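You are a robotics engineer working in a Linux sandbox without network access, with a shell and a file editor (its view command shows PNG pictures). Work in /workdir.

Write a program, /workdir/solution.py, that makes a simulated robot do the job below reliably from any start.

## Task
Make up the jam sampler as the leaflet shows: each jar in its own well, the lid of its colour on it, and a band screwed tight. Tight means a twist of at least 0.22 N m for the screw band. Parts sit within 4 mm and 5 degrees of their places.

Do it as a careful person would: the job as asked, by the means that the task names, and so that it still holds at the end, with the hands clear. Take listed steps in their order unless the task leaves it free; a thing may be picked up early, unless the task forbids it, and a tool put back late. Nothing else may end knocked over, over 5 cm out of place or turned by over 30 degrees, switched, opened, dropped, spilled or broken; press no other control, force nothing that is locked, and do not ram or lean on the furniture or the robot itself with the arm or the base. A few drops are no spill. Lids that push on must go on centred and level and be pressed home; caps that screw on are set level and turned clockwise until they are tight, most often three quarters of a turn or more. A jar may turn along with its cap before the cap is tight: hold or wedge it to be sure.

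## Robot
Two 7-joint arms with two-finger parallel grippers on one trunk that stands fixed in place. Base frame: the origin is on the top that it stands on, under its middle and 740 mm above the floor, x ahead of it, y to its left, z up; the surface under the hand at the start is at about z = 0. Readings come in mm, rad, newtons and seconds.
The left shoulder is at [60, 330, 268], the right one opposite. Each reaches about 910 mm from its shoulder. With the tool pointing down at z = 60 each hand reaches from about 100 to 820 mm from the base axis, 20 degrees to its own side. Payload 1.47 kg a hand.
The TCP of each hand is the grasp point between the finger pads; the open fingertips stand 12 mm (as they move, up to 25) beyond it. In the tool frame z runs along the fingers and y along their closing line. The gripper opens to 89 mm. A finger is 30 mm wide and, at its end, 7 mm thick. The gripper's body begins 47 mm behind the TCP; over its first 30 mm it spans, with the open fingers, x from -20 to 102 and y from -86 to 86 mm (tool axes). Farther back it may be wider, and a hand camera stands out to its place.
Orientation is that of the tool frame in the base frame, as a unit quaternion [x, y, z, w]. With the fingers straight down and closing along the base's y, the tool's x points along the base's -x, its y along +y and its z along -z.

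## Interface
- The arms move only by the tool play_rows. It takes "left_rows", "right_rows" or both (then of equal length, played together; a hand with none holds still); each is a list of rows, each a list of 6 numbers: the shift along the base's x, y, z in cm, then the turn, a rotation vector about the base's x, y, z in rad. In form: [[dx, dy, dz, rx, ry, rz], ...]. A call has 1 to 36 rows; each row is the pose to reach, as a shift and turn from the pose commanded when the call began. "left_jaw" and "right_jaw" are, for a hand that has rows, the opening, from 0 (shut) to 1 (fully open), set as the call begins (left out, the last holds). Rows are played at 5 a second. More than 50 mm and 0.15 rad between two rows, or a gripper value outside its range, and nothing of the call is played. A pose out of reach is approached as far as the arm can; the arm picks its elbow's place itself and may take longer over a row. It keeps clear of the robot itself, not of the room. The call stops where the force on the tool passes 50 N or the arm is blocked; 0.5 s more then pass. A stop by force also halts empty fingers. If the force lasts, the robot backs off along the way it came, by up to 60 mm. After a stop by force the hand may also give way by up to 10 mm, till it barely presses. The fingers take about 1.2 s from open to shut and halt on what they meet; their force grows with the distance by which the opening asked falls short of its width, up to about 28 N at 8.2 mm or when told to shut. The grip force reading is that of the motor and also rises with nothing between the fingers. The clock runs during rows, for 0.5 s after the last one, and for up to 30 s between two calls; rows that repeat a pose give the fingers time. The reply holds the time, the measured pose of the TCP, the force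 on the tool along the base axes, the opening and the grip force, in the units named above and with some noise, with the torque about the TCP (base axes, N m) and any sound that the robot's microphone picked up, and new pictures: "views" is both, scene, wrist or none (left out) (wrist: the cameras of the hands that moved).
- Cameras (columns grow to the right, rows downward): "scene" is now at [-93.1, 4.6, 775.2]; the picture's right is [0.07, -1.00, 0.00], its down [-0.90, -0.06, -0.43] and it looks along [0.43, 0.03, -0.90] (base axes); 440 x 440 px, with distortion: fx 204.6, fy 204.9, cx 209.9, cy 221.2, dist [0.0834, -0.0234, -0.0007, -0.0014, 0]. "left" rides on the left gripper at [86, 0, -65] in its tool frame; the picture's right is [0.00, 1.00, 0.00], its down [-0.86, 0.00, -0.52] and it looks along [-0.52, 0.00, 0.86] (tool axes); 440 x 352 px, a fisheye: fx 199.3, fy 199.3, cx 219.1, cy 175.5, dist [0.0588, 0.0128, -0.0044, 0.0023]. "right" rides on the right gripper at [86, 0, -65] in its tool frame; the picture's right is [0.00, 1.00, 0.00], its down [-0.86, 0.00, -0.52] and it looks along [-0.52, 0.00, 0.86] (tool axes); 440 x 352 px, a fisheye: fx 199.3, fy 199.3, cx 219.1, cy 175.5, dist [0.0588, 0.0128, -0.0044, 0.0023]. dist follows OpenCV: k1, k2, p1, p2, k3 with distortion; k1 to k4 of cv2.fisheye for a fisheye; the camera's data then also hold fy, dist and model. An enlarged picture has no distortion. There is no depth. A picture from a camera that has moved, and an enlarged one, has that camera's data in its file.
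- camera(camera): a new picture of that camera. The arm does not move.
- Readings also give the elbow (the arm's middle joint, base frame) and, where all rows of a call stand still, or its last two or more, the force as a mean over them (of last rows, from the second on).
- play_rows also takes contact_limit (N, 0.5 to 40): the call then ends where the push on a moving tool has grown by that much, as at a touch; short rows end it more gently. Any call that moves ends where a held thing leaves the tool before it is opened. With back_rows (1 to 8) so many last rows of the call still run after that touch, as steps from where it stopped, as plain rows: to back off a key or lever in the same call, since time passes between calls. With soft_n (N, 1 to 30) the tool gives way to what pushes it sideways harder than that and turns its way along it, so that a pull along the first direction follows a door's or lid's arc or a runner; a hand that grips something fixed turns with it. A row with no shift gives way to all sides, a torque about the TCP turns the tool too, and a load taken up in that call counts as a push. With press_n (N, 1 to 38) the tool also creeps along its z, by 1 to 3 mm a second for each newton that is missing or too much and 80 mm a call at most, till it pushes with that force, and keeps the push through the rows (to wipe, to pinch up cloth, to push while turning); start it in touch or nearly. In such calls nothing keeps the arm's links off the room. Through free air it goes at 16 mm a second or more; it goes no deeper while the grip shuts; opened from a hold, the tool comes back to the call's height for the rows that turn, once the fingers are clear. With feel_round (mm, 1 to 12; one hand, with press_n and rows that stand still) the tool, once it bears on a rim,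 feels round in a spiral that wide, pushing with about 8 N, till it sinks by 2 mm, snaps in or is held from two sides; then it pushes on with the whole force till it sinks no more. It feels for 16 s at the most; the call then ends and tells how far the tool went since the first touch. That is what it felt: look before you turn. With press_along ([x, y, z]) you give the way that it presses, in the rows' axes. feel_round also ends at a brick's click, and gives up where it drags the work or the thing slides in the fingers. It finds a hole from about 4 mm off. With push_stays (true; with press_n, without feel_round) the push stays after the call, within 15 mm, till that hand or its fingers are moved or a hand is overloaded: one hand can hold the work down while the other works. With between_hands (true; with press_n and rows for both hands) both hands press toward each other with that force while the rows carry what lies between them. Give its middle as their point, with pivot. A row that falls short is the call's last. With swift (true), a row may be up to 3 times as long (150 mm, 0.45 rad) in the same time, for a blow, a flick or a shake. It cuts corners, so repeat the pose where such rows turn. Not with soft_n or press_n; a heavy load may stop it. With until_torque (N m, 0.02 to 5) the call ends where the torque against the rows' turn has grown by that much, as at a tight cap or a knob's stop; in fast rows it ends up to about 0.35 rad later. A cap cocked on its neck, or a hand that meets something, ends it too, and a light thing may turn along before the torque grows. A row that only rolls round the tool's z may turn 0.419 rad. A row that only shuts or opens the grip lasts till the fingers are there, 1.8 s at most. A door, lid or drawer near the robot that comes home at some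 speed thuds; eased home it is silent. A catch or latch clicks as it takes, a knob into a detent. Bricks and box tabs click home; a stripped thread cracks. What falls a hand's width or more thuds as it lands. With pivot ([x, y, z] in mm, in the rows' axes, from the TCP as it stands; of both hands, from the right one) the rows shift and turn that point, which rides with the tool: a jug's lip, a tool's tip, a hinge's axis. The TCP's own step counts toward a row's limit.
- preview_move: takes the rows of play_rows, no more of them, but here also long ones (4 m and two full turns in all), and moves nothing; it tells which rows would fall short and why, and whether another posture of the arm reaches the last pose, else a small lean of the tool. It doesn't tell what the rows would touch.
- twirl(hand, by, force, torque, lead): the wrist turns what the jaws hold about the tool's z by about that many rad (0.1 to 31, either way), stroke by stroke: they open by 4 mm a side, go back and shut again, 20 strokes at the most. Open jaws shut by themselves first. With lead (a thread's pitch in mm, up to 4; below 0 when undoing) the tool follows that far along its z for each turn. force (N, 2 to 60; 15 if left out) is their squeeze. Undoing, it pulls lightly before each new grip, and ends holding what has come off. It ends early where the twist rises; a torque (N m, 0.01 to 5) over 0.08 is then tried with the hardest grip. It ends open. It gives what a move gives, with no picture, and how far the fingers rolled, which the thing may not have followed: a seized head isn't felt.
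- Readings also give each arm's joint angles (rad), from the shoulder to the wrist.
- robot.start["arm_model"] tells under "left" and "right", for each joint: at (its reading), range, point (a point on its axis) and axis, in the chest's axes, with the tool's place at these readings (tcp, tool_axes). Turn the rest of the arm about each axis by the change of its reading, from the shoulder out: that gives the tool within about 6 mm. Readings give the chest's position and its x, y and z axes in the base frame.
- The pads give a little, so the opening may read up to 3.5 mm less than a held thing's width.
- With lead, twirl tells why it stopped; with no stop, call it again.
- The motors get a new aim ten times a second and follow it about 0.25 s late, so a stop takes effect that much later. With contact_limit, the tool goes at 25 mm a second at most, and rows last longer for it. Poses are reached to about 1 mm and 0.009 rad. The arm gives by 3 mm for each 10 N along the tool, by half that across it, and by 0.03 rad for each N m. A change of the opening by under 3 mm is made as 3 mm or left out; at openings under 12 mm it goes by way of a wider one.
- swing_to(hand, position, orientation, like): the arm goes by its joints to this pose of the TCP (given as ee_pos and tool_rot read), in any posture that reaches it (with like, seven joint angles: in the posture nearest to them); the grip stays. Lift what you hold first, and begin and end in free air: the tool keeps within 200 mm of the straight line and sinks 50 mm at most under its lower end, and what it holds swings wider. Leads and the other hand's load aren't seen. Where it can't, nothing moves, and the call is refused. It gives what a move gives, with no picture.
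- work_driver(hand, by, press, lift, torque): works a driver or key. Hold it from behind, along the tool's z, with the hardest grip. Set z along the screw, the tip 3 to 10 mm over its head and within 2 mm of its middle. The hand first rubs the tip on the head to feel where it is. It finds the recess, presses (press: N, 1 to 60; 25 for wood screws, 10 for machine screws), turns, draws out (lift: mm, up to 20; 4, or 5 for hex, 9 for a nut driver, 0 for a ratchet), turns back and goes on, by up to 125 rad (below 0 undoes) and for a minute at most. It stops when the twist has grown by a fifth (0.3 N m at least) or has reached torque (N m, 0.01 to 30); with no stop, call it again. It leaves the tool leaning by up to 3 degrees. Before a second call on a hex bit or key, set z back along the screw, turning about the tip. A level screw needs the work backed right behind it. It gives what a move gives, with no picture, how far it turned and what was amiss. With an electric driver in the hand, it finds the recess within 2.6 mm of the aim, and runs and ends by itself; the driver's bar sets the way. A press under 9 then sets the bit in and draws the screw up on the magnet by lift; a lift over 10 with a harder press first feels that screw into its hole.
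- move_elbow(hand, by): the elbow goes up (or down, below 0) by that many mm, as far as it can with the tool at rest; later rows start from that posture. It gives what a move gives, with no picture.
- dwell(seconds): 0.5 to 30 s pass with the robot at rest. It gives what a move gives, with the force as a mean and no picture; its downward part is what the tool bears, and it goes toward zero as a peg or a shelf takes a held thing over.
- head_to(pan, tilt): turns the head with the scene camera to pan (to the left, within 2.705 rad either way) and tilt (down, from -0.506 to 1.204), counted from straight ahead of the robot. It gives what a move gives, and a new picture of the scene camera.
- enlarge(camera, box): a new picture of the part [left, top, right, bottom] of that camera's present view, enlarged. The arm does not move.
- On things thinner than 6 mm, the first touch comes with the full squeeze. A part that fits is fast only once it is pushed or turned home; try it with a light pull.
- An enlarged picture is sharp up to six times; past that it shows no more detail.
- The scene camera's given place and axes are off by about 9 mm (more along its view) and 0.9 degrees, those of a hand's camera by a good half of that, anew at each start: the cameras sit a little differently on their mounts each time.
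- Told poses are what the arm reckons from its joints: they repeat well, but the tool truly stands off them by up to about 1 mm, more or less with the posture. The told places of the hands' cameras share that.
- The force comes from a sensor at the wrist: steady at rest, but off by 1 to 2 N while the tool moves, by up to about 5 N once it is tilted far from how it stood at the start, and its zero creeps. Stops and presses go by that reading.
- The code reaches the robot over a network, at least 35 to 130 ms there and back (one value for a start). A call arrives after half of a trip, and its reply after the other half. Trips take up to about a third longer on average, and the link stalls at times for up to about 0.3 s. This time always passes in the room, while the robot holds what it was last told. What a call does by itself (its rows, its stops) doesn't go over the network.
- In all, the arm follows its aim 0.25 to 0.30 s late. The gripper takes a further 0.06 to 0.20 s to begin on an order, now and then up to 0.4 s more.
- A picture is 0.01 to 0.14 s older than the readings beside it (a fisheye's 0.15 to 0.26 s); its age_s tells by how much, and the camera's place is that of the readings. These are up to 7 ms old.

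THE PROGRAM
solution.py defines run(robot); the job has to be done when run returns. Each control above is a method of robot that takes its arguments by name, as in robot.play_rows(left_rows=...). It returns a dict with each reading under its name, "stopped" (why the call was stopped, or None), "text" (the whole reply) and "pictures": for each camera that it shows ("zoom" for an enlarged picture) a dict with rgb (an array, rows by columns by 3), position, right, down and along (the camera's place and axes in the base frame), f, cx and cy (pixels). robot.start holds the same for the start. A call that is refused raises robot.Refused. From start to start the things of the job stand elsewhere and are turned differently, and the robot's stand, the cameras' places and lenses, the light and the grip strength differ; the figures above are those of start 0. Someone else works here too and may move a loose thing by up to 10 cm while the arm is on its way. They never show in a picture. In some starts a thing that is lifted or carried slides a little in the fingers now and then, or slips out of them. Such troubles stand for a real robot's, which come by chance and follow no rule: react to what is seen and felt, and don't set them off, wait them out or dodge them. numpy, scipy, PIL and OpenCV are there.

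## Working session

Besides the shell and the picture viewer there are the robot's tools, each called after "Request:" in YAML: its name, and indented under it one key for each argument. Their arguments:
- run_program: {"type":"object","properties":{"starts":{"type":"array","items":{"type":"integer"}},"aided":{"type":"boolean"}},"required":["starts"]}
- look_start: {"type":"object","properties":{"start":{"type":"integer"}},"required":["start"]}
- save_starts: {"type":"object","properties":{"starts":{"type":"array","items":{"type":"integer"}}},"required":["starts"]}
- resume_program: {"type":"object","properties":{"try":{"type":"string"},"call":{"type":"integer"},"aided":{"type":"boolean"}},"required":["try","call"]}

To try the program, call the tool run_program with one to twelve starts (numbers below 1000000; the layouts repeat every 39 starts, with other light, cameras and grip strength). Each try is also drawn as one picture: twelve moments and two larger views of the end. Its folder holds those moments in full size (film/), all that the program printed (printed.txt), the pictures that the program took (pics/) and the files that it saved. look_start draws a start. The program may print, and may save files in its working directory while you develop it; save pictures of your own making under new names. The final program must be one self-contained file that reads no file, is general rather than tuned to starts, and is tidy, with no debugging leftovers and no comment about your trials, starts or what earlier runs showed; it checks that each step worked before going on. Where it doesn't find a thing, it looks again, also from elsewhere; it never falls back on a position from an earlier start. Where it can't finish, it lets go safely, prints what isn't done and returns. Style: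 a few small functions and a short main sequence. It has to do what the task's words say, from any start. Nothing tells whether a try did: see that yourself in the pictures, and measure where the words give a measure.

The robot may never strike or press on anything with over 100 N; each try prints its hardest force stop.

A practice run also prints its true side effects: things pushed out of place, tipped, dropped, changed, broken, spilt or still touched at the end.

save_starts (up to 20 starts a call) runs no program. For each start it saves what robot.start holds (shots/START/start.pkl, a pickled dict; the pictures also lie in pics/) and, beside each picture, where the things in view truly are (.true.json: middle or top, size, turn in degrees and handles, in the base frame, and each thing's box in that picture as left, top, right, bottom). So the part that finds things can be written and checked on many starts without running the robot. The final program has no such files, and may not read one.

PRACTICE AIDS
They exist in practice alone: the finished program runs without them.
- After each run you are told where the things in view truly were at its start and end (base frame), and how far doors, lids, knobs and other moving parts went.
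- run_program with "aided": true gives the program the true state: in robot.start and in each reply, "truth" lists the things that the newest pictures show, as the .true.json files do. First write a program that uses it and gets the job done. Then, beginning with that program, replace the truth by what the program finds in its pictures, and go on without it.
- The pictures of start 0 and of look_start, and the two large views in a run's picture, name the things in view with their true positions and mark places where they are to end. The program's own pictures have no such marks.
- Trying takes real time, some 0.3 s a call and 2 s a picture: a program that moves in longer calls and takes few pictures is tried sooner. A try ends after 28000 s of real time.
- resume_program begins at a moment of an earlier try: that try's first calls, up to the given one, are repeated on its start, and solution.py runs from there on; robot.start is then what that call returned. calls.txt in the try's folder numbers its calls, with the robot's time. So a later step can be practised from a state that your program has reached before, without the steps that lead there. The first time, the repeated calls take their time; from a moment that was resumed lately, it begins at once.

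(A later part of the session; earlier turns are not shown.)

```bash
cd /workdir; cat dev/src/a_head.py dev/src/b_geom.py dev/src/c_view.py
```

```text
"""Makes up the jam sampler: jars into their wells, lids on, bands on and tight.

Lengths are in mm, angles in rad. A pose is [x, y, z, azimuth, lean]: the TCP, the compass
direction of the hand's camera, and how far the wrist leans over in that direction.
"""
from collections import namedtuple
from itertools import combinations, product

import cv2
import numpy as np
from scipy.optimize import least_squares
from scipy.spatial.transform import Rotation

HANDS = ("left", "right")
OTHER = {"left": "right", "right": "left"}
SIDE = {"left": 1, "right": -1}
SHOULDER = {hand: np.array([60.0, 330.0 * SIDE[hand], 268.0]) for hand in HANDS}
FULL_OPENING = 89.0
FINGERTIP = 22.5
WRIST = 247.0
UP = np.array([0.0, 0.0, 1.0])

COLOURS = ("red", "purple", "orange", "green")
WELL_X = dict(zip(COLOURS, (-129.0, -43.0, 43.0, 129.0)))
WELL_Y, WELL_RADIUS, LABEL_Y, CADDY_TOP = 14.0, 29.0, -38.0, 28.0

# grip: depth of the fingertips under the top; start_top, end_top: height of the top before and after placing
Kind = namedtuple("Kind", "name radius height grip opening start_top end_top")
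JAR = Kind("jar", 28.0, 70.0, 34.5, 74.0, 70.0, 82.0)
LID = Kind("lid", 25.0, 4.0, 5.5, 66.0, 24.0, 84.0)
BAND = Kind("band", 28.0, 14.0, 11.2, 70.0, 14.0, 85.0)


class GiveUp(Exception):
    """A step cannot be finished."""


# ---------------------------------------------------------------- geometry

def wrap(angle):
    return (angle + np.pi) % (2 * np.pi) - np.pi


def heading(angle):
    """Level unit vectors in the given compass directions."""
    angle = np.asarray(angle, float)
    return np.stack([np.cos(angle), np.sin(angle), np.zeros_like(angle)], -1)


def from_frame(frame, points):
    """Base coordinates of points given in the level frame (x, y, yaw)."""
    axes = np.array([heading(frame[2]), heading(frame[2] + np.pi / 2), UP])
    return np.asarray(points) @ axes + [frame[0], frame[1], 0]


def to_frame(frame, points):
    return from_frame((0, 0, -frame[2]), points - [frame[0], frame[1], 0])


def tool_axes(poses):
    out, lean = heading(poses[..., 3]), poses[..., 4:5]
    x = np.cos(lean) * out - np.sin(lean) * UP
    z = -np.sin(lean) * out - np.cos(lean) * UP
    return np.stack([x, np.cross(z, x), z], -1)


def wrist_offset(hand, poses):
    """The wrist as seen from the shoulder."""
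    return poses[..., :3] - WRIST * tool_axes(poses)[..., 2] - SHOULDER[hand]


def bearing(hand, poses):
    offset = wrist_offset(hand, poses)
    return np.arctan2(offset[..., 1], offset[..., 0])


def shifted(poses, shift):
    poses = np.array(poses, float)
    poses[..., :3] += shift
    return poses


def at_height(poses, z):
    poses = np.array(poses, float)
    poses[..., 2] = z
    return poses


def backed_off(poses, distance=70):
    return shifted(poses, -distance * tool_axes(poses)[..., 2])


def grip_poses(hand, point, azimuths, lean):
    """Poses whose pads close on the upright line through point, their lowest corners level with it."""
    poses = np.array([[0, 0, 0, azimuth, lean] for azimuth in azimuths], float)
    across = np.clip(24 * np.sin(lean), -15, 15)
    rise = (15 - abs(across)) * abs(np.sin(lean))
    poses[:, :3] = point + rise * UP - tool_axes(poses) @ [across, 0, FINGERTIP]
    poses[:, 3] = bearing(hand, poses) + wrap(poses[:, 3] - bearing(hand, poses))
    return poses


def sweep(hand, start, end, step=42.0, turn=0.135):
    """Poses from start to end, eased at both ends, with the wrist on an arc round its shoulder."""
    ends = np.array([start, end])
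    radii, bearings = np.linalg.norm(wrist_offset(hand, ends)[:, :2], axis=1), bearing(hand, ends)

    def between(shares):
        poses = start + shares[:, None] * (end - start)
        arc = np.interp(shares, [0, 1], radii)[:, None] * heading(np.interp(shares, [0, 1], bearings))
        poses[:, :2] += (arc - wrist_offset(hand, poses))[:, :2]
        return poses

    pace = np.diff(between(np.linspace(0, 1, 21)), axis=0) * 20
    count = int(max(np.linalg.norm(pace[:, :3], axis=1).max() / step, np.linalg.norm(pace[0, 3:]) / turn)) + 1
    return between(np.append((np.arange(count) + 0.5) / count, 1))


def path(hand, corners):
    """Poses through all corners, after the first."""
    kept = [corners[0]]
    for corner in corners[1:-1]:
        if min(np.abs((corner - near) * [1, 1, 1, 100, 100]).max() for near in (kept[-1], corners[-1])) > 3:
            kept.append(corner)
    return np.vstack([sweep(hand, *leg) for leg in zip(kept, kept[1:] + corners[-1:])])


def forearm(hand, poses):
    """Points along the forearm, from the wrist to an elbow that stands straight up."""
    outward = heading(bearing(hand, poses))
    end = wrist_offset(hand, poses) - 76 * outward
    span = np.linalg.norm(end, axis=-1, keepdims=True)
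    pitch = np.arcsin(end[:, 2:] / span) + np.arccos(np.clip((span**2 + 298**2 - 351**2) / (2 * 298 * span), -1, 1))
    elbow = 298 * (np.cos(pitch) * outward + np.sin(pitch) * UP)
    return SHOULDER[hand] + np.linspace(end, elbow, 6, axis=1)


def arm_balls(hand, poses, opening):
    """Centres and radii of balls that fill the fingers, gripper, camera, wrist and forearm."""
    y = opening / 2
    finger = [(-11, y + 4, 16, 4), (11, y + 4, 16, 4), (-9, y + 6, 2, 7), (9, y + 6, 2, 7), (0, y + 13, -18, 14),
              (0, y + 22, -40, 17), (0, y / 2 + 30, -66, 20), (0, 20, -70, 23)]
    body = [(0, 0, -115, 48), (-46, 0, -105, 30), (90, 0, -75, 24), (60, 0, -115, 26),
            (0, 0, -160, 45), (0, 0, -205, 45), (0, 0, -WRIST, 55)]
    balls = np.vstack([finger, np.multiply(finger, [1, -1, 1, 1]), body])
    centres = poses[:, None, :3] + np.einsum("nij,kj->nki", tool_axes(poses), balls[:, :3])
    return np.concatenate([centres, forearm(hand, poses)], 1), np.append(balls[:, 3], [52, 55, 60, 65, 70, 75])


def arms_gap(hand, poses, other_pose):
    """For each pose of one arm, its distance from the other arm."""
    centres, radii = arm_balls(hand, poses, 70)
    others = arm_balls(OTHER[hand], other_pose[None], 62)[0][0]
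    return (np.linalg.norm(centres[:, :, None] - others, axis=-1) - radii[:, None] - radii).min((1, 2))


def post_gap(points, x, y, radius, top):
    """Distance of points from an upright cylinder."""
    side, over = np.hypot(points[..., 0] - x, points[..., 1] - y) - radius, points[..., 2] - top
    return np.hypot(np.maximum(side, 0), np.maximum(over, 0)) + np.minimum(np.maximum(side, over), 0)


def caddy_gap(points, caddy):
    return (np.abs(to_frame(caddy, points)) - [178, 54, CADDY_TOP]).max(-1)


def leaflet_gap(points, leaflet):
    x, y, z = np.moveaxis(to_frame(leaflet, points), -1, 0)
    return np.maximum.reduce([np.abs(x) - 210, 0.5 * z - 0.866 * (y + 96), z - 265])


def neighbours_gap(points, lane):
    """Distance of points from the back of the table outside this job's lane, where other jobs have their tall things."""
    x, y, z = np.moveaxis(points, -1, 0)
    return np.maximum.reduce([np.minimum(y - min(lane), max(lane) - y), 480 - x, z - 320])


def robot_gap(points):
    """Distance of points from the camera mast and the arms' columns."""
    posts = [(0, 0, 50, 60), (30, 0, 30, 103), (-25, 0, 28, 800), (60, 330, 63, 330), (60, -330, 63, 330)]
    return np.minimum.reduce([post_gap(points, *post) for post in posts])


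# ---------------------------------------------------------------- cameras

# hue and its tolerance in degrees, then the saturations from which a tint begins to count and counts fully
TINTS = {"red": (-2, 16, 0.12, 0.3), "purple": (-75, 40, 0.06, 0.18), "orange": (29, 11, 0.3, 0.55),
         "green": (120, 35, 0.1, 0.25), "gold": (49, 16, 0.12, 0.27)}


def grid(*axes):
    return np.stack(np.meshgrid(*axes, indexing="ij"), -1).reshape(-1, len(axes)).astype(float)


def ramp(values, low, high):
    return np.clip((values - low) / (high - low), 0, 1)


class View:
    """A picture with its camera's place; error is how that camera sits off on its mount, grey its colour cast."""

    def __init__(self, picture, error=np.zeros(6), grey=None):
        self.picture = picture
        self.set_error(error)
        self.rgb = cv2.GaussianBlur(picture["rgb"].astype(np.float32), (0, 0), 0.7)
        self.grey = self.table_grey() if grey is None else grey
        self.rgb /= np.float32(110 * self.grey)
        hue, saturation, value = cv2.split(cv2.cvtColor(self.rgb, cv2.COLOR_RGB2HSV))
        saturation = saturation * value / (value + 0.1)
        self.tints = {name: ramp(np.abs((hue - middle + 180) % 360 - 180), width, 0.6 * width) * ramp(saturation, low, high)
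                      for name, (middle, width, low, high) in TINTS.items()}
        self.tints.update(any=ramp(saturation, 0.15, 0.35), pale=np.log(self.rgb.min(-1) + 0.1),
                          bright=np.log(self.rgb[..., :2].min(-1) + 0.1))

    def set_error(self, error):
        told = np.array([self.picture[name] for name in ("right", "down", "along")], float).T
        self.origin = np.array(self.picture["position"], float) + told @ error[:3]
        self.axes = told @ Rotation.from_rotvec(error[3:]).as_matrix()

    def table_grey(self):
        colours = self.sample(grid(np.arange(50, 650, 12), np.arange(-600, 600, 12), [0]))
        colours = colours[colours.min(1) > np.maximum(25, 0.65 * colours.max(1))]
        return np.median(colours / colours.mean(1, keepdims=True), 0) if len(colours) else np.ones(3)

    def project(self, points):
        lens = self.picture
        x, y, z = np.moveaxis((points - self.origin) @ self.axes, -1, 0)
        if lens.get("model") == "fisheye":
            off_axis = np.maximum(np.hypot(x, y), 1e-9)
            angle = np.arctan2(off_axis, z)
            scale = angle * np.polyval([*lens["dist"][::-1], 1], angle**2) / off_axis
        else:
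            scale = 1 / np.maximum(z, 1e-3)
            if "dist" in lens:
                square = np.minimum((x * x + y * y) * scale**2, 3)
                scale = scale * (1 + lens["dist"][0] * square + lens["dist"][1] * square**2)
        return np.stack([lens["cx"] + lens["f"] * x * scale, lens["cy"] + lens.get("fy", lens["f"]) * y * scale], -1)

    def lookup(self, pixels, image=None):
        """The picture's values at pixels; 0 outside it."""
        image = self.rgb if image is None else image
        flat = pixels.astype(np.float32).reshape(-1, 2)
        padded = np.pad(flat, ((0, 1024 - len(flat) % 1024), (0, 0))).reshape(-1, 1024, 2)
        values = cv2.remap(image, padded, None, cv2.INTER_LINEAR).reshape(-1, *image.shape[2:])
        return values[:len(flat)].reshape(*pixels.shape[:-1], *image.shape[2:])

    def sample(self, points, image=None):
        return self.lookup(self.project(points), image)

    def crossings(self, dashes):
        """The pixel of each dash in space, and the picture's direction across it."""
        ends = self.project(dashes)
        across = (ends[..., 1, ::-1] - ends[..., 0, ::-1]) * [1, -1]
        return ends[..., 0, :], across / np.linalg.norm(across, axis=-1, keepdims=True)

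    def contrast(self, pixels, across):
        before, after = self.lookup(pixels - across), self.lookup(pixels + across)
        return np.linalg.norm(after - before, axis=-1) * (np.minimum(before, after).max(-1) > 0.05)

    def best_place(self, dashes, places):
        """The place at which the dashes lie on the most edges."""
        pixels, across = self.crossings(places[:, None, None] + dashes)
        width = max(0.7 * self.picture["f"] / np.linalg.norm(places[0] - self.origin), 1)
        return places[np.tanh(4 * self.contrast(pixels, width * across)).sum(1).argmax()]

    def snap(self, dashes, reach):
        """For dashes in space: the pixel of the clearest edge within reach, and the mm per pixel across it (0 if none)."""
        pixels, across = self.crossings(dashes)
        size = np.linalg.norm(dashes[:, 0] - self.origin, axis=1, keepdims=True) / self.picture["f"]
        steps = np.linspace(-1, 1, 41)
        trials = pixels[:, None] + (across * np.maximum(reach / size, 2))[:, None] * steps[:, None]
        contrast = self.contrast(trials, (across * np.maximum(0.4 / size, 1))[:, None]) * (1 - 0.4 * steps**2)
        best = contrast.argmax(1)
        clear = (contrast.max(1) > 0.04) & (np.abs(steps[best]) < 1)
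        return trials[np.arange(len(best)), best], across * size * clear[:, None]


def fit_edges(views, outline, start, spread, reaches):
    """The figures near start for which outline(figures, view) lies on edges, and the share of it that does."""
    def misfit(figures):
        gaps = [((view.project(outline(figures, view)[:, 0]) - pixels) * across).sum(1)
                for view, (pixels, across) in zip(views, edges)]
        return np.concatenate(gaps)

    def residuals(offsets):
        gaps = misfit(start + offsets * spread) / (reach / 5)
        return np.append(np.sign(gaps) * np.sqrt(np.log1p(gaps**2)), offsets)

    offsets = np.zeros(len(start))
    for reach in reaches:
        edges = [view.snap(outline(start + offsets * spread, view), reach) for view in views]
        offsets = least_squares(residuals, offsets, method="lm", ftol=1e-4).x
    seen = np.concatenate([across.any(1) for _, across in edges])
    return start + offsets * spread, np.mean(seen & (np.abs(misfit(start + offsets * spread)) < reach / 3))


def best_frame(score, xs, ys, yaws):
    """The level frame (x, y, yaw) with the highest score(places, yaw), and that score."""
    places = grid(xs, ys, [0])
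    scores = np.array([score(places[:, None], yaw) for yaw in yaws])
    i, j = np.unravel_index(scores.argmax(), scores.shape)
    return np.append(places[j, :2], yaws[i]), scores.max()
```

```bash
cd /workdir; cat dev/src/d_find.py dev/src/e_plan.py
```

```text
# ---------------------------------------------------------------- finding things

def find_leaflet(view):
    """The frame of the leaflet, a pale sheet that leans back, and how clear its outline is."""
    def outline(margin):
        half, low, high = 210 + margin, -margin / 306, 1 + margin / 306
        points = np.vstack([grid(np.linspace(-190, 190, 9), [low, high]), grid([-half, half], np.linspace(0.07, 0.93, 6))])
        return np.column_stack([points[:, 0], 153 * points[:, 1] - 96, 265 * points[:, 1]])

    def score(places, yaw):
        inner, outer = (view.sample(places + from_frame((0, 0, yaw), outline(margin)), pale) for margin in (-9, 9))
        return np.tanh((inner - outer) / (0.1 * (inner + outer) + 1e-3)).mean(1)

    pale = np.maximum(2 * view.rgb.min(-1) - view.rgb.max(-1), 0)
    return best_frame(score, np.arange(480, 760, 7), np.arange(-450, 450, 7), np.radians(np.arange(-117, -62, 3)))


def find_caddy(view, near=None, filled=()):
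    """The rough frame of the caddy, by its row of coloured labels or the jars in it, and how well they match."""
    def score(places, yaw):
        return np.mean([np.sqrt(view.sample(places + from_frame((0, 0, yaw), marks[colour][:count]), soft[colour]).mean(1))
                        for colour in COLOURS], 0)

    label, jar = grid([0, -36, -18, 18, 36], [LABEL_Y], [CADDY_TOP]), grid([0, -16, 16], [WELL_Y, WELL_Y - 16, WELL_Y + 16], [76])
    marks = {colour: (jar if colour in filled else label) + [x, 0, 0] for colour, x in WELL_X.items()}
    soft = {colour: cv2.GaussianBlur(view.tints[colour], (0, 0), 8 * view.picture["f"] / view.origin[2]) for colour in COLOURS}
    if near is None:
        count = 1
        near = best_frame(score, np.arange(100, 650, 14), np.arange(-450, 450, 14), np.radians(np.arange(0, 360, 6)))[0]
    count = None
    for span in (30, 5):
        steps = np.linspace(-span, span, 13)
        near, match = best_frame(score, near[0] + steps, near[1] + steps, near[2] + steps / 300)
    return near, match


def circle_dashes(centre, radius, angles):
    return centre + radius * heading(angles[:, None] + [0, 0.01])


def caddy_outline(caddy):
    """Dashes along the rims of the wells and the ends of the labels."""
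    label = grid([-39, 39], LABEL_Y + np.linspace(-8, 8, 5), [0])[:, None] + [[0, 0, 0], [0, 1, 0]]
    well = circle_dashes([0, WELL_Y, 0], WELL_RADIUS, np.radians(np.arange(0, 360, 12)))
    return from_frame(caddy, np.concatenate([np.concatenate([well, label]) + [x, 0, CADDY_TOP] for x in WELL_X.values()]))


def calibrate(views, caddy):
    """The caddy's frame and a hand camera's error from views of the caddy from several sides, and the fit's quality."""
    def outline(figures, view):
        view.set_error(figures[3:])
        return caddy_outline(figures[:3])

    def rough_misfit(offsets):
        gaps = [view.project(outline(start + offsets * spread, view)[::9, 0]) - pixels for view, pixels in zip(views, rough)]
        return np.append(np.ravel(gaps) / 6, offsets)

    start, spread = np.append(caddy, np.zeros(6)), np.array([30, 30, 0.1, 4, 4, 7, 0.008, 0.008, 0.008])
    rough = [view.project(caddy_outline(find_caddy(view, caddy)[0])[::9, 0]) for view in views]
    start = start + least_squares(rough_misfit, np.zeros(9)).x * spread
    figures, quality = fit_edges(views, outline, start, spread, (5, 3, 2))
    return figures[:3], figures[3:], quality


def toward_camera(view, points):
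    offset = view.origin - points
    return np.arctan2(offset[..., 1], offset[..., 0])


def find_well(view, well):
    """The middle of the well's rim near its expected place, or None."""
    dashes = circle_dashes(0, WELL_RADIUS, toward_camera(view, well) + np.linspace(-2.1, 2.1, 48))
    start = view.best_place(dashes[::2], around(well, 10, 0.8))
    middle, quality = fit_edges([view], lambda place, _: place + dashes, start, np.array([2, 2, 0.01]), (2.5, 1.5))
    print("well", middle - well, "%.2f" % quality)  #dbg
    return middle if quality > 0.5 else None


def likeness(view, kind, colour, tops):
    """How much the picture looks like that part with its top at each of these places, from 0 to 1."""
    def share(tint, radius, depth=0, angles=np.arange(12) * np.pi / 6):
        ring = radius * heading(toward_camera(view, tops)[:, None] + angles)
        return view.sample(tops[:, None] + ring - depth * UP, view.tints[tint]).mean(1)

    if kind is BAND:
        signs = [share("gold", 22.5), share("gold", 26), 1 - share("any", 10), 1 - share("gold", 36, 7)]
    elif kind is LID:
        rim = share("gold", 22.5) + ramp(share("bright", 22.5) - np.maximum(share("bright", 15), share("bright", 30)), 0, 0.4)
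        signs = [share(colour, 7), share(colour, 16)**2, ramp(rim, 0, 0.8), ramp(share("any", 23), 0, 0.5), 1 - share("gold", 31)]
    else:
        front, flanks = np.linspace(-0.8, 0.8, 7), np.array([-1.7, -1.3, 1.3, 1.7])
        shoulder, label, foot = (share("pale", 28, depth, front) for depth in (17, 37, 59))
        signs = [ramp(share(colour, 28, 17, front), 0, 0.6), ramp(share(colour, 10, 4), -0.2, 0.7),
                 ramp(label - shoulder, 0, 0.5), ramp(label - foot, -0.1, 0.3), ramp(share("pale", 24, 2) - shoulder, 0.1, 0.5),
                 1 - share(colour, 37, 20, flanks), ramp(share("any", 24, 2), 1.1, 0.6)]
    return np.prod(signs, 0)


def sightings(view, kind, colour, tops, count):
    """The parts seen at these places, the likeliest first."""
    scores, parts = likeness(view, kind, colour, tops), []
    while len(parts) < count and scores.max(initial=0) > 0.3:
        near = np.linalg.norm(tops - tops[scores.argmax()], axis=1) < 45
        parts.append(Part(kind, colour, np.average(tops[near], 0, scores[near]**4), score=scores.max()))
        scores[near] = 0
    return parts


def around(point, reach, step, heights=(0,)):
    steps = np.arange(-reach, reach + step / 2, step)
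    return point + grid(steps, steps, heights)


# circular edges that a camera sees: radius, depth under the top, and the arc, counted from the side that faces it
EDGES = {JAR: [(28, 24, -1.1, 1.1), (28, 46, -1.1, 1.1)],
         LID: [(20, -0.6, -1.5, 1.5), (20, -0.6, 1.6, 4.7), (24.9, -0.6, 1.2, 5.1)],
         BAND: [(20.7, -0.6, -1.8, 1.8), (27.6, -0.6, -1.5, 1.5), (27.6, -0.6, 1.6, 4.7)]}


def measure(view, part, tops, rise=0.01, tilt=1e-4):
    """The part with its edges fitted to the picture, from the best of these places; rise and tilt: how far they may be off."""
    def tipped(figures):
        return Rotation.from_rotvec([-figures[4], figures[3], 0]).as_matrix()

    def outline(figures, _=None):
        return figures[:3] + dashes @ tipped(figures).T

    facing = toward_camera(view, part.top)
    dashes = np.concatenate([circle_dashes(-depth * UP, radius, facing + np.linspace(first, last, 24))
                             for radius, depth, first, last in EDGES[part.kind]])
    start = np.append(view.best_place(outline(np.append([0, 0, 0], part.axis[:2]))[::2], tops), part.axis[:2])
    figures, quality = fit_edges([view], outline, start, np.array([2, 2, rise, tilt, tilt]), (2.5, 1.2, 1.2))
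    return Part(part.kind, part.colour, figures[:3], tipped(figures)[:, 2], quality)


def locate(view, part, reach, heights=(0,), **freedom):
    """The part as a close picture shows it within reach of its expected place, or None."""
    tops = around(part.top, reach, 0.8, heights)
    scores = likeness(view, part.kind, part.colour, tops)
    found = scores.max() > 0.15 and measure(view, part, tops[scores > 0.2 * scores.max()], **freedom)
    print("locate", part.kind.name, part.colour, part.top, "%.2f" % scores.max(), found and "%s %s %.2f %s" % (found.top - part.top, np.degrees(found.axis[:2]), found.score, truth(found)) or truth(part))  #dbg
    return found if found and found.score > 0.5 else None


# ---------------------------------------------------------------- planning

CRUISE = 175.0
AZIMUTHS = np.radians(np.arange(0, 360, 10))
STROKE = np.array([0, 0, 0, 0.4, 0])
Plan = namedtuple("Plan", "cost hand pose second")


class Part:
    """A jar, lid or band: top is the middle of its upper face, axis that face's normal."""

    def __init__(self, kind, colour, top, axis=UP, score=0.0):
        self.kind, self.colour, self.top, self.axis, self.score = kind, colour, np.array(top, float), axis, score


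class Table:
    """Where things stand, as last seen."""

    def __init__(self):
        self.caddy = self.leaflet = None
        self.loose, self.clutter, self.lane = [], [], []
        self.filled = {}  # for each colour, the kind of part that was last put at its well

    def well(self, colour, z=CADDY_TOP):
        return from_frame(self.caddy, [WELL_X[colour], WELL_Y, z])

    def gap(self, points, but=None):
        """Distance of points from the nearest obstacle, leaving out what stands at the place but."""
        posts = [(*part.top[:2], part.kind.radius, part.top[2]) for part in self.loose] + self.clutter
        posts += [(*self.well(colour)[:2], JAR.radius, kind.end_top) for colour, kind in self.filled.items()]
        gaps = [post_gap(points, *post) for post in posts if but is None or np.hypot(*(but[:2] - post[:2])) > 15]
        gaps += [robot_gap(points), caddy_gap(points, self.caddy), leaflet_gap(points, self.leaflet) - 15,
                 neighbours_gap(points, self.lane)]
        return np.minimum.reduce(gaps)

    def room(self, hand, poses, opening, but=None):
        """For each pose, how much is to spare, both round the hand and in the arm's reach."""
        centres, radii = arm_balls(hand, poses, opening)
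        reach = np.linalg.norm(wrist_offset(hand, poses), axis=1)
        roll = np.abs(poses[:, 3] - bearing(hand, poses))
        gaps = np.minimum(self.gap(centres, but), post_gap(centres, *SHOULDER[OTHER[hand]][:2], 120, 500))
        gaps = np.minimum(gaps, np.where(radii > 15, centres[..., 2] - 15, np.inf))
        return np.minimum.reduce([(gaps - radii).min(1), (reach - 190) / 3, (705 - reach) / 2, (2.9 - roll) * 50])


def crowding(room):
    """Cost of having little room."""
    return np.exp(np.minimum(2 - room / 5, 20))


def shortlist(plans):
    """The best few of these plans that differ from one another."""
    chosen = []
    for plan in sorted(plans, key=lambda plan: plan.cost):
        if plan.cost < 60 and len(chosen) < 6 and all(
                plan.hand != other.hand or np.abs((plan.pose - other.pose)[3:] * [1, 2]).max() > 0.4 for other in chosen):
            chosen.append(plan)
    return chosen


def ranked_grips(table, hand, point, lean, opening, roll=0.0):
    """Plans for gripping at point, the best first."""
    poses = grip_poses(hand, point, AZIMUTHS, lean)
    room = np.minimum(table.room(hand, poses, opening, point), table.room(hand, at_height(poses, CRUISE), opening))
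    costs = crowding(room) + 0.3 * np.abs(poses[:, 3] - bearing(hand, poses) - roll)
    return [Plan(costs[i], hand, poses[i], None) for i in np.argsort(costs)]


def transfer_plans(table, part, target, busy_hand):
    """Plans for bringing part to target: a pose to pick it and a second one to place it."""
    kind, plans = part.kind, []
    for hand, lean in product(HANDS, np.radians([0, 15, -15, 28, -28, 38])):
        place = ranked_grips(table, hand, target - kind.grip * UP, lean, kind.opening)[0]
        cost = place.cost + 5 * abs(lean) + 0.5 * (hand != busy_hand) + np.linalg.norm(part.top - SHOULDER[hand]) / 150
        plans += [Plan(cost + pick.cost, hand, pick.pose, place.pose)
                  for pick in ranked_grips(table, hand, part.top - kind.grip * UP, lean, kind.opening)]
    return shortlist(plans)


def tightening_plans(table, top, busy_hand):
    """Plans for two hands that lean apart: the turning hand's pose on the band and, second, the other one's on the jar."""
    plans = []
    for hand in HANDS:
        other = OTHER[hand]
        turns = np.vstack([grip_poses(hand, top - 13 * UP, AZIMUTHS, lean) for lean in np.radians([28, 35, 42, 48])])
        holds = np.vstack([grip_poses(other, at_height(top, 32), AZIMUTHS, lean) for lean in np.radians([38, 44, 50])])
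        holds = shifted(holds, 14 * heading(holds[:, 3]))
        turn_costs = crowding(np.minimum(table.room(hand, turns, 66, top), table.room(hand, turns - STROKE, 66, top)))
        turn_costs += np.abs(np.linalg.norm(wrist_offset(hand, turns), axis=1) - 420) / 300 + 0.3 * (hand != busy_hand)
        hold_costs = crowding(np.minimum(table.room(other, shifted(holds, 5 * UP), 70, top),
                                         table.room(other, backed_off(holds), 70, top)))
        hold_costs += np.abs(np.linalg.norm(wrist_offset(other, holds), axis=1) - 420) / 300 + 3 * np.abs(holds[:, 4] - 0.77)
        few = np.argsort(hold_costs)[:60]
        for i in np.argsort(turn_costs)[:110]:
            gap = np.minimum(arms_gap(other, holds[few], turns[i]), arms_gap(other, holds[few], turns[i] - STROKE))
            costs = turn_costs[i] + hold_costs[few] + crowding(gap) + 4 * np.abs(holds[few, 4] + turns[i, 4] - 1.5)
            costs += np.abs(wrap(holds[few, 3] - turns[i, 3] + STROKE[3] / 3 + np.pi))
            plans.append(Plan(costs.min(), hand, turns[i], holds[few[costs.argmin()]]))
    return shortlist(plans)


def screwing_plans(table, top, busy_hand):
    """Plans for long clockwise strokes of an upright hand: from a pose to a second one."""
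    plans = []
    for hand in HANDS:
        poses = grip_poses(hand, top - BAND.grip * UP, AZIMUTHS, 0.0)
        poses = poses[np.argsort(poses[:, 3])]
        room = np.minimum(table.room(hand, poses, 66, top), table.room(hand, at_height(poses, CRUISE), 66))
        for last, first in combinations(range(len(poses)), 2):
            strokes = 7.5 / (poses[first, 3] - poses[last, 3])
            cost = np.ceil(strokes) + strokes / 4 + crowding(room[last:first + 1].min()) + 2 * (hand != busy_hand)
            plans.append(Plan(cost, hand, poses[first], poses[last]))
    return shortlist(plans)


def routes(table, hand, start, goal, other_pose):
    """Corners of clear ways from start to goal, the best first: straight over, drawn in to the shoulder, or high."""
    def drawn_in(pose, radius):
        return shifted(pose, min(radius - np.linalg.norm(wrist_offset(hand, pose)[:2]), 0) * heading(bearing(hand, pose)))

    ways = {}
    for z, radius in product((CRUISE, 340), (700, 420, 300)):
        first, last = (at_height(pose, max(pose[2], z)) for pose in (start, goal))
        for corners in ([first, drawn_in(first, radius), drawn_in(last, radius), last],
                        [first, drawn_in(last, radius), last], [first, drawn_in(first, radius), last]):
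            poses = path(hand, [start, *corners, goal])
            aloft = poses[poses[:, 2] >= CRUISE - 1]
            room = min(table.room(hand, shifted(aloft, -40 * UP), 74).min(), arms_gap(hand, aloft, other_pose).min())
            if room > -8:
                ways[round(crowding(room) + len(poses) / 20, 2)] = [*corners, goal]
    return [ways[cost] for cost in sorted(ways)]
```

```bash
cd /workdir; cat dev/src/f_arms.py dev/src/g_eyes.py
```

```text
# ---------------------------------------------------------------- moving

PARKED_JOINTS = [-0.5, -0.4, -0.65, 2.05, -0.2, 1.4, 0.2]


def lookout(hand, outward, reach):
    """A pose high over everything on the table, the arm swung outward by that angle."""
    azimuth = outward * SIDE[hand]
    return np.array([*at_height(SHOULDER[hand] + reach * heading(azimuth), 320), azimuth, 0])


def parking_pose(hand):
    return lookout(hand, 1.25, 400)


class Arms:
    """The robot's two arms, moved by poses."""

    def __init__(self, robot, table):
        self.robot, self.table, self.now = robot, table, robot.start
        self.busy = "right"

    def read(self, hand, name):
        return np.array(self.now[f"{hand}_{name}"], float)

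    def axes(self, hand):
        return Rotation.from_quat(self.read(hand, "tool_rot")).as_matrix()

    def pose(self, hand):
        """The measured pose, its azimuth wound as the last joint is."""
        axes = self.axes(hand)
        angles = np.arctan2(axes[0, 1], -axes[1, 1]), np.arctan2(-axes[2, 0], -axes[2, 2])
        pose = np.append(self.read(hand, "ee_pos"), angles)
        middle = bearing(hand, pose) + 0.3 * SIDE[hand] * self.read(hand, "joint angles")[6]
        pose[3] = middle + wrap(pose[3] - middle)
        return pose

    def rows(self, hand, poses):
        turns = Rotation.from_matrix(tool_axes(poses) @ self.axes(hand).T).as_rotvec()
        for before, turn in zip(turns, turns[1:]):
            if np.linalg.norm(turn - before) > np.pi:
                turn *= 1 - 2 * np.pi / np.linalg.norm(turn)
        return np.hstack([(poses[:, :3] - self.read(hand, "ee_pos")) / 10, turns])

    def play(self, hand, rows, opening=None, **options):
        """Plays rows; true if something stopped them."""
        options[f"{hand}_rows"] = np.asarray(rows, float).tolist()
        if opening is not None:
            options[f"{hand}_jaw"] = opening / FULL_OPENING
        self.now = self.robot.play_rows(**options)
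        return bool(self.now["stopped"])

    def set_jaws(self, hand, opening):
        """Opens or shuts the jaws; returns the width they reached."""
        self.play(hand, np.zeros((1, 6)), opening)
        return self.read(hand, "width")

    def rest(self):
        self.now = self.robot.dwell(seconds=0.5)

    def twist(self, hand, centre):
        """The torque that the hand feels about the upright line through centre, in N m."""
        lever = (self.read(hand, "ee_pos") - centre) / 1000
        return self.read(hand, "wrist_torque")[2] + np.cross(lever, self.read(hand, "contact_force"))[2]

    def turn(self, hand, angle, step, **options):
        """Turns the hand clockwise about the upright; true if something stopped it."""
        angles = np.linspace(0, angle, int(abs(angle) / step) + 2)[1:]
        return self.play(hand, np.outer(angles, [0, 0, 0, 0, 0, -1]), **options)

    def reaches(self, hand, corners):
        poses = path(hand, [self.pose(hand), *corners])
        poses = poses[np.linspace(len(poses) - 1, 0, min(len(poses), 36)).astype(int)[::-1]]
        return "every row is in reach" in self.robot.preview_move(**{f"{hand}_rows": self.rows(hand, poses).tolist()})

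    def move(self, hand, *corners, opening=None):
        """Moves through free air and settles; true if it arrived."""
        poses = np.vstack([path(hand, [self.pose(hand), *corners]), corners[-1], corners[-1]])
        for first in range(0, len(poses), 36):
            leg = poses[first:first + 36]
            if self.play(hand, self.rows(hand, leg), opening) or np.linalg.norm(self.pose(hand)[:3] - leg[-1, :3]) > 7:
                return False
        return True

    def feel(self, hand, goal, start=None, limit=3.0):
        """Creeps to goal, by way of start; true if it touched something."""
        start = self.pose(hand) if start is None else start
        count = int(np.clip(np.linalg.norm(goal[:3] - start[:3]) / 4.5, 2, 35))
        return self.play(hand, self.rows(hand, np.linspace(start, goal, count + 1)), contact_limit=limit)

    def rise(self, hand, z):
        pose = self.pose(hand)
        return pose[2] > z or self.move(hand, at_height(pose, z))

    def travel(self, hand, goal, then=(), opening=None):
        """Goes to goal over the things on the table, if it can go on from there to the poses in then."""
        joints = self.read(hand, "joint angles")
        if abs(np.sin(joints[1]) * np.sin(joints[2])) > 0.35:
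            self.now = self.robot.move_elbow(hand=hand, by=200)
        for corners in routes(self.table, hand, self.pose(hand), goal, self.pose(OTHER[hand]))[:4]:
            if self.reaches(hand, [*corners, *then]):
                return self.move(hand, *corners, opening=opening)
        return False

    def park(self, hand):
        """Takes the arm aside and untwists it there."""
        goal = parking_pose(hand)
        arrived = np.linalg.norm(self.pose(hand) - goal) < 20 or self.travel(hand, goal)
        if not arrived and not self.rise(hand, 340):
            raise GiveUp(f"the {hand} arm cannot get out of the way")
        if not arrived or np.abs(self.read(hand, "joint angles") - PARKED_JOINTS).max() > 0.5:
            self.now = self.robot.swing_to(hand=hand, position=goal[:3].tolist(), like=PARKED_JOINTS,
                                           orientation=Rotation.from_matrix(tool_axes(goal)).as_quat().tolist())

    def send(self, hand, goal, then=(), opening=None):
        """Clears the table for this empty hand and takes it to goal, if need be from a fresh posture."""
        self.park(OTHER[hand])
        self.busy = hand
        if np.abs(self.read(hand, "joint angles")[[2, 4]]).max() < 1.4 and self.travel(hand, goal, then, opening):
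            return True
        self.park(hand)
        return self.travel(hand, goal, then, opening)

    def stand_back(self):
        """Parks both arms by a high way, before anything on the table is known."""
        for hand in sorted(HANDS, key=lambda hand: -SIDE[hand] * self.pose(hand)[1]):
            self.move(hand, at_height(self.pose(hand), 320), parking_pose(hand))


# ---------------------------------------------------------------- looking

LOOKOUTS = [(1.25, 400), (0.6, 330), (0.15, 480), (-0.45, 480), (-0.95, 290)]
SORTS = [(kind, colour) for kind in (JAR, LID) for colour in COLOURS] + [(BAND, None)]


class Eyes:
    """The cameras, and what they tell about the table."""

    def __init__(self, robot, arms, table):
        self.robot, self.arms, self.table = robot, arms, table
        self.error, self.grey = {}, {}
        self.at_start = {hand: (View(robot.start["pictures"][hand]), arms.read(hand, "ee_pos"), arms.axes(hand))
                         for hand in HANDS}

    def scene(self, pan=0.0):
        return View(self.robot.head_to(pan=pan, tilt=1.1)["pictures"]["scene"])

    def wide(self, hand):
        view = View(self.robot.camera(camera=hand)["pictures"][hand], self.error.get(hand, np.zeros(6)), self.grey.get(hand))
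        self.grey[hand] = view.grey
        return view

    def close(self, hand, *points, margin=45):
        """An enlarged picture of the points and the margin round them."""
        self.arms.rest()
        view, position, axes = self.at_start[hand]
        rims = np.vstack([point + margin * heading(AZIMUTHS) for point in points])
        pixels = view.project(position + (rims - self.arms.read(hand, "ee_pos")) @ self.arms.axes(hand) @ axes.T)
        half = min(np.ptp(pixels, axis=0).max() / 2, 140)
        middle = np.clip((pixels.min(0) + pixels.max(0)) / 2, half, np.array(view.rgb.shape[1::-1]) - half)
        reply = self.robot.enlarge(camera=hand, box=[int(edge) for edge in (*(middle - half), *(middle + half))])
        return View(reply["pictures"]["zoom"], self.error.get(hand, np.zeros(6)), self.grey[hand])

    def notice(self, view):
        """Enters the loose parts that a wide picture shows."""
        table = self.table
        places = around(at_height(view.origin, 0), 1.4 * view.origin[2], 3)
        places = places[(caddy_gap(places, table.caddy) > 20) & (leaflet_gap(places, table.leaflet) > 20) & (robot_gap(places) > 15)]
        for kind, colour in SORTS:
            if colour in table.filled and table.filled[colour].end_top >= kind.end_top:
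                continue
            tops = places + kind.start_top * UP
            tops = tops[view.sample(tops + [0 if colour else 24, 0, 0], cv2.dilate(view.tints[colour or "gold"], np.ones((7, 7)))) > 0.3]
            for part in sightings(view, kind, colour, tops, 1 if colour else 4):
                twins = [known for known in table.loose if (known.kind, known.colour) == (kind, colour)
                         and (colour or np.linalg.norm(known.top - part.top) < 45)]
                part.score *= 1 - np.linalg.norm(part.top - view.origin) / 2000
                if all(part.score > known.score for known in twins):
                    table.loose = [known for known in table.loose if known not in twins] + [part]

    def tour(self, hand):
        """Wide pictures from high over this hand's side of the table."""
        self.arms.park(OTHER[hand])
        self.arms.park(hand)
        return [self.wide(hand) for place in LOOKOUTS if self.arms.move(hand, lookout(hand, *place), opening=FULL_OPENING)]

    def calibrate(self, hand):
        """Looks at the caddy from three sides to learn how the hand's camera is mounted; true if that worked."""
        middle, views = from_frame(self.table.caddy, [0, 0, CADDY_TOP]), []
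        offset = (middle - SHOULDER[hand])[:2]
        azimuth = np.arctan2(offset[1], offset[0])
        over = SHOULDER[hand] + np.clip(np.linalg.norm(offset), 240, 640) * heading(azimuth)
        for roll, z in ((0.0, 240), (1.6, 120), (-1.6, 120)):
            if self.arms.travel(hand, ranked_grips(self.table, hand, at_height(over, z), 0.0, FULL_OPENING, roll=roll)[0].pose):
                views.append(self.close(hand, middle, margin=180))
        if len(views) < 2:
            return False
        caddy, error, quality = calibrate(views, self.table.caddy)
        print("calibrated", hand, caddy, error[:3], np.degrees(error[3:]), "%.2f" % quality); ERR[hand] = (error, self.grey[hand])  #dbg
        if quality > 0.4:
            self.table.caddy, self.error[hand] = caddy, error
        return quality > 0.4

    def follow_caddy(self, hand):
        """Checks that the caddy still stands where it did, and notes its new place if not."""
        table, view = self.table, self.wide(hand)
        found, match = find_caddy(view, table.caddy, table.filled)
        elsewhere, other_match = find_caddy(view, None, table.filled)
        print("caddy", (found - table.caddy) * [1, 1, 57], "%.2f %.2f" % (match, other_match))  #dbg
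        if other_match > match + 0.1:
            found, match = elsewhere, other_match
        if match > 0.5 and np.abs(caddy_outline(found) - caddy_outline(table.caddy)).max() > 12:
            table.caddy = found

    def survey(self):
        """Finds the leaflet, the caddy and the loose parts."""
        table, overview = self.table, []
        if table.leaflet is None:
            overview = [self.scene()]
            table.leaflet = find_leaflet(overview[0])[0]
            table.lane = [table.leaflet[1] - 480, table.leaflet[1] + 480]
        for hand in HANDS:
            views = self.tour(hand)
            if hand not in self.error:
                table.caddy = max((find_caddy(view) for view in overview + views[-2:]), key=lambda found: found[1])[0]
                if not self.calibrate(hand):
                    continue
            for view in views:
                view.set_error(self.error[hand])
                self.notice(view)
```

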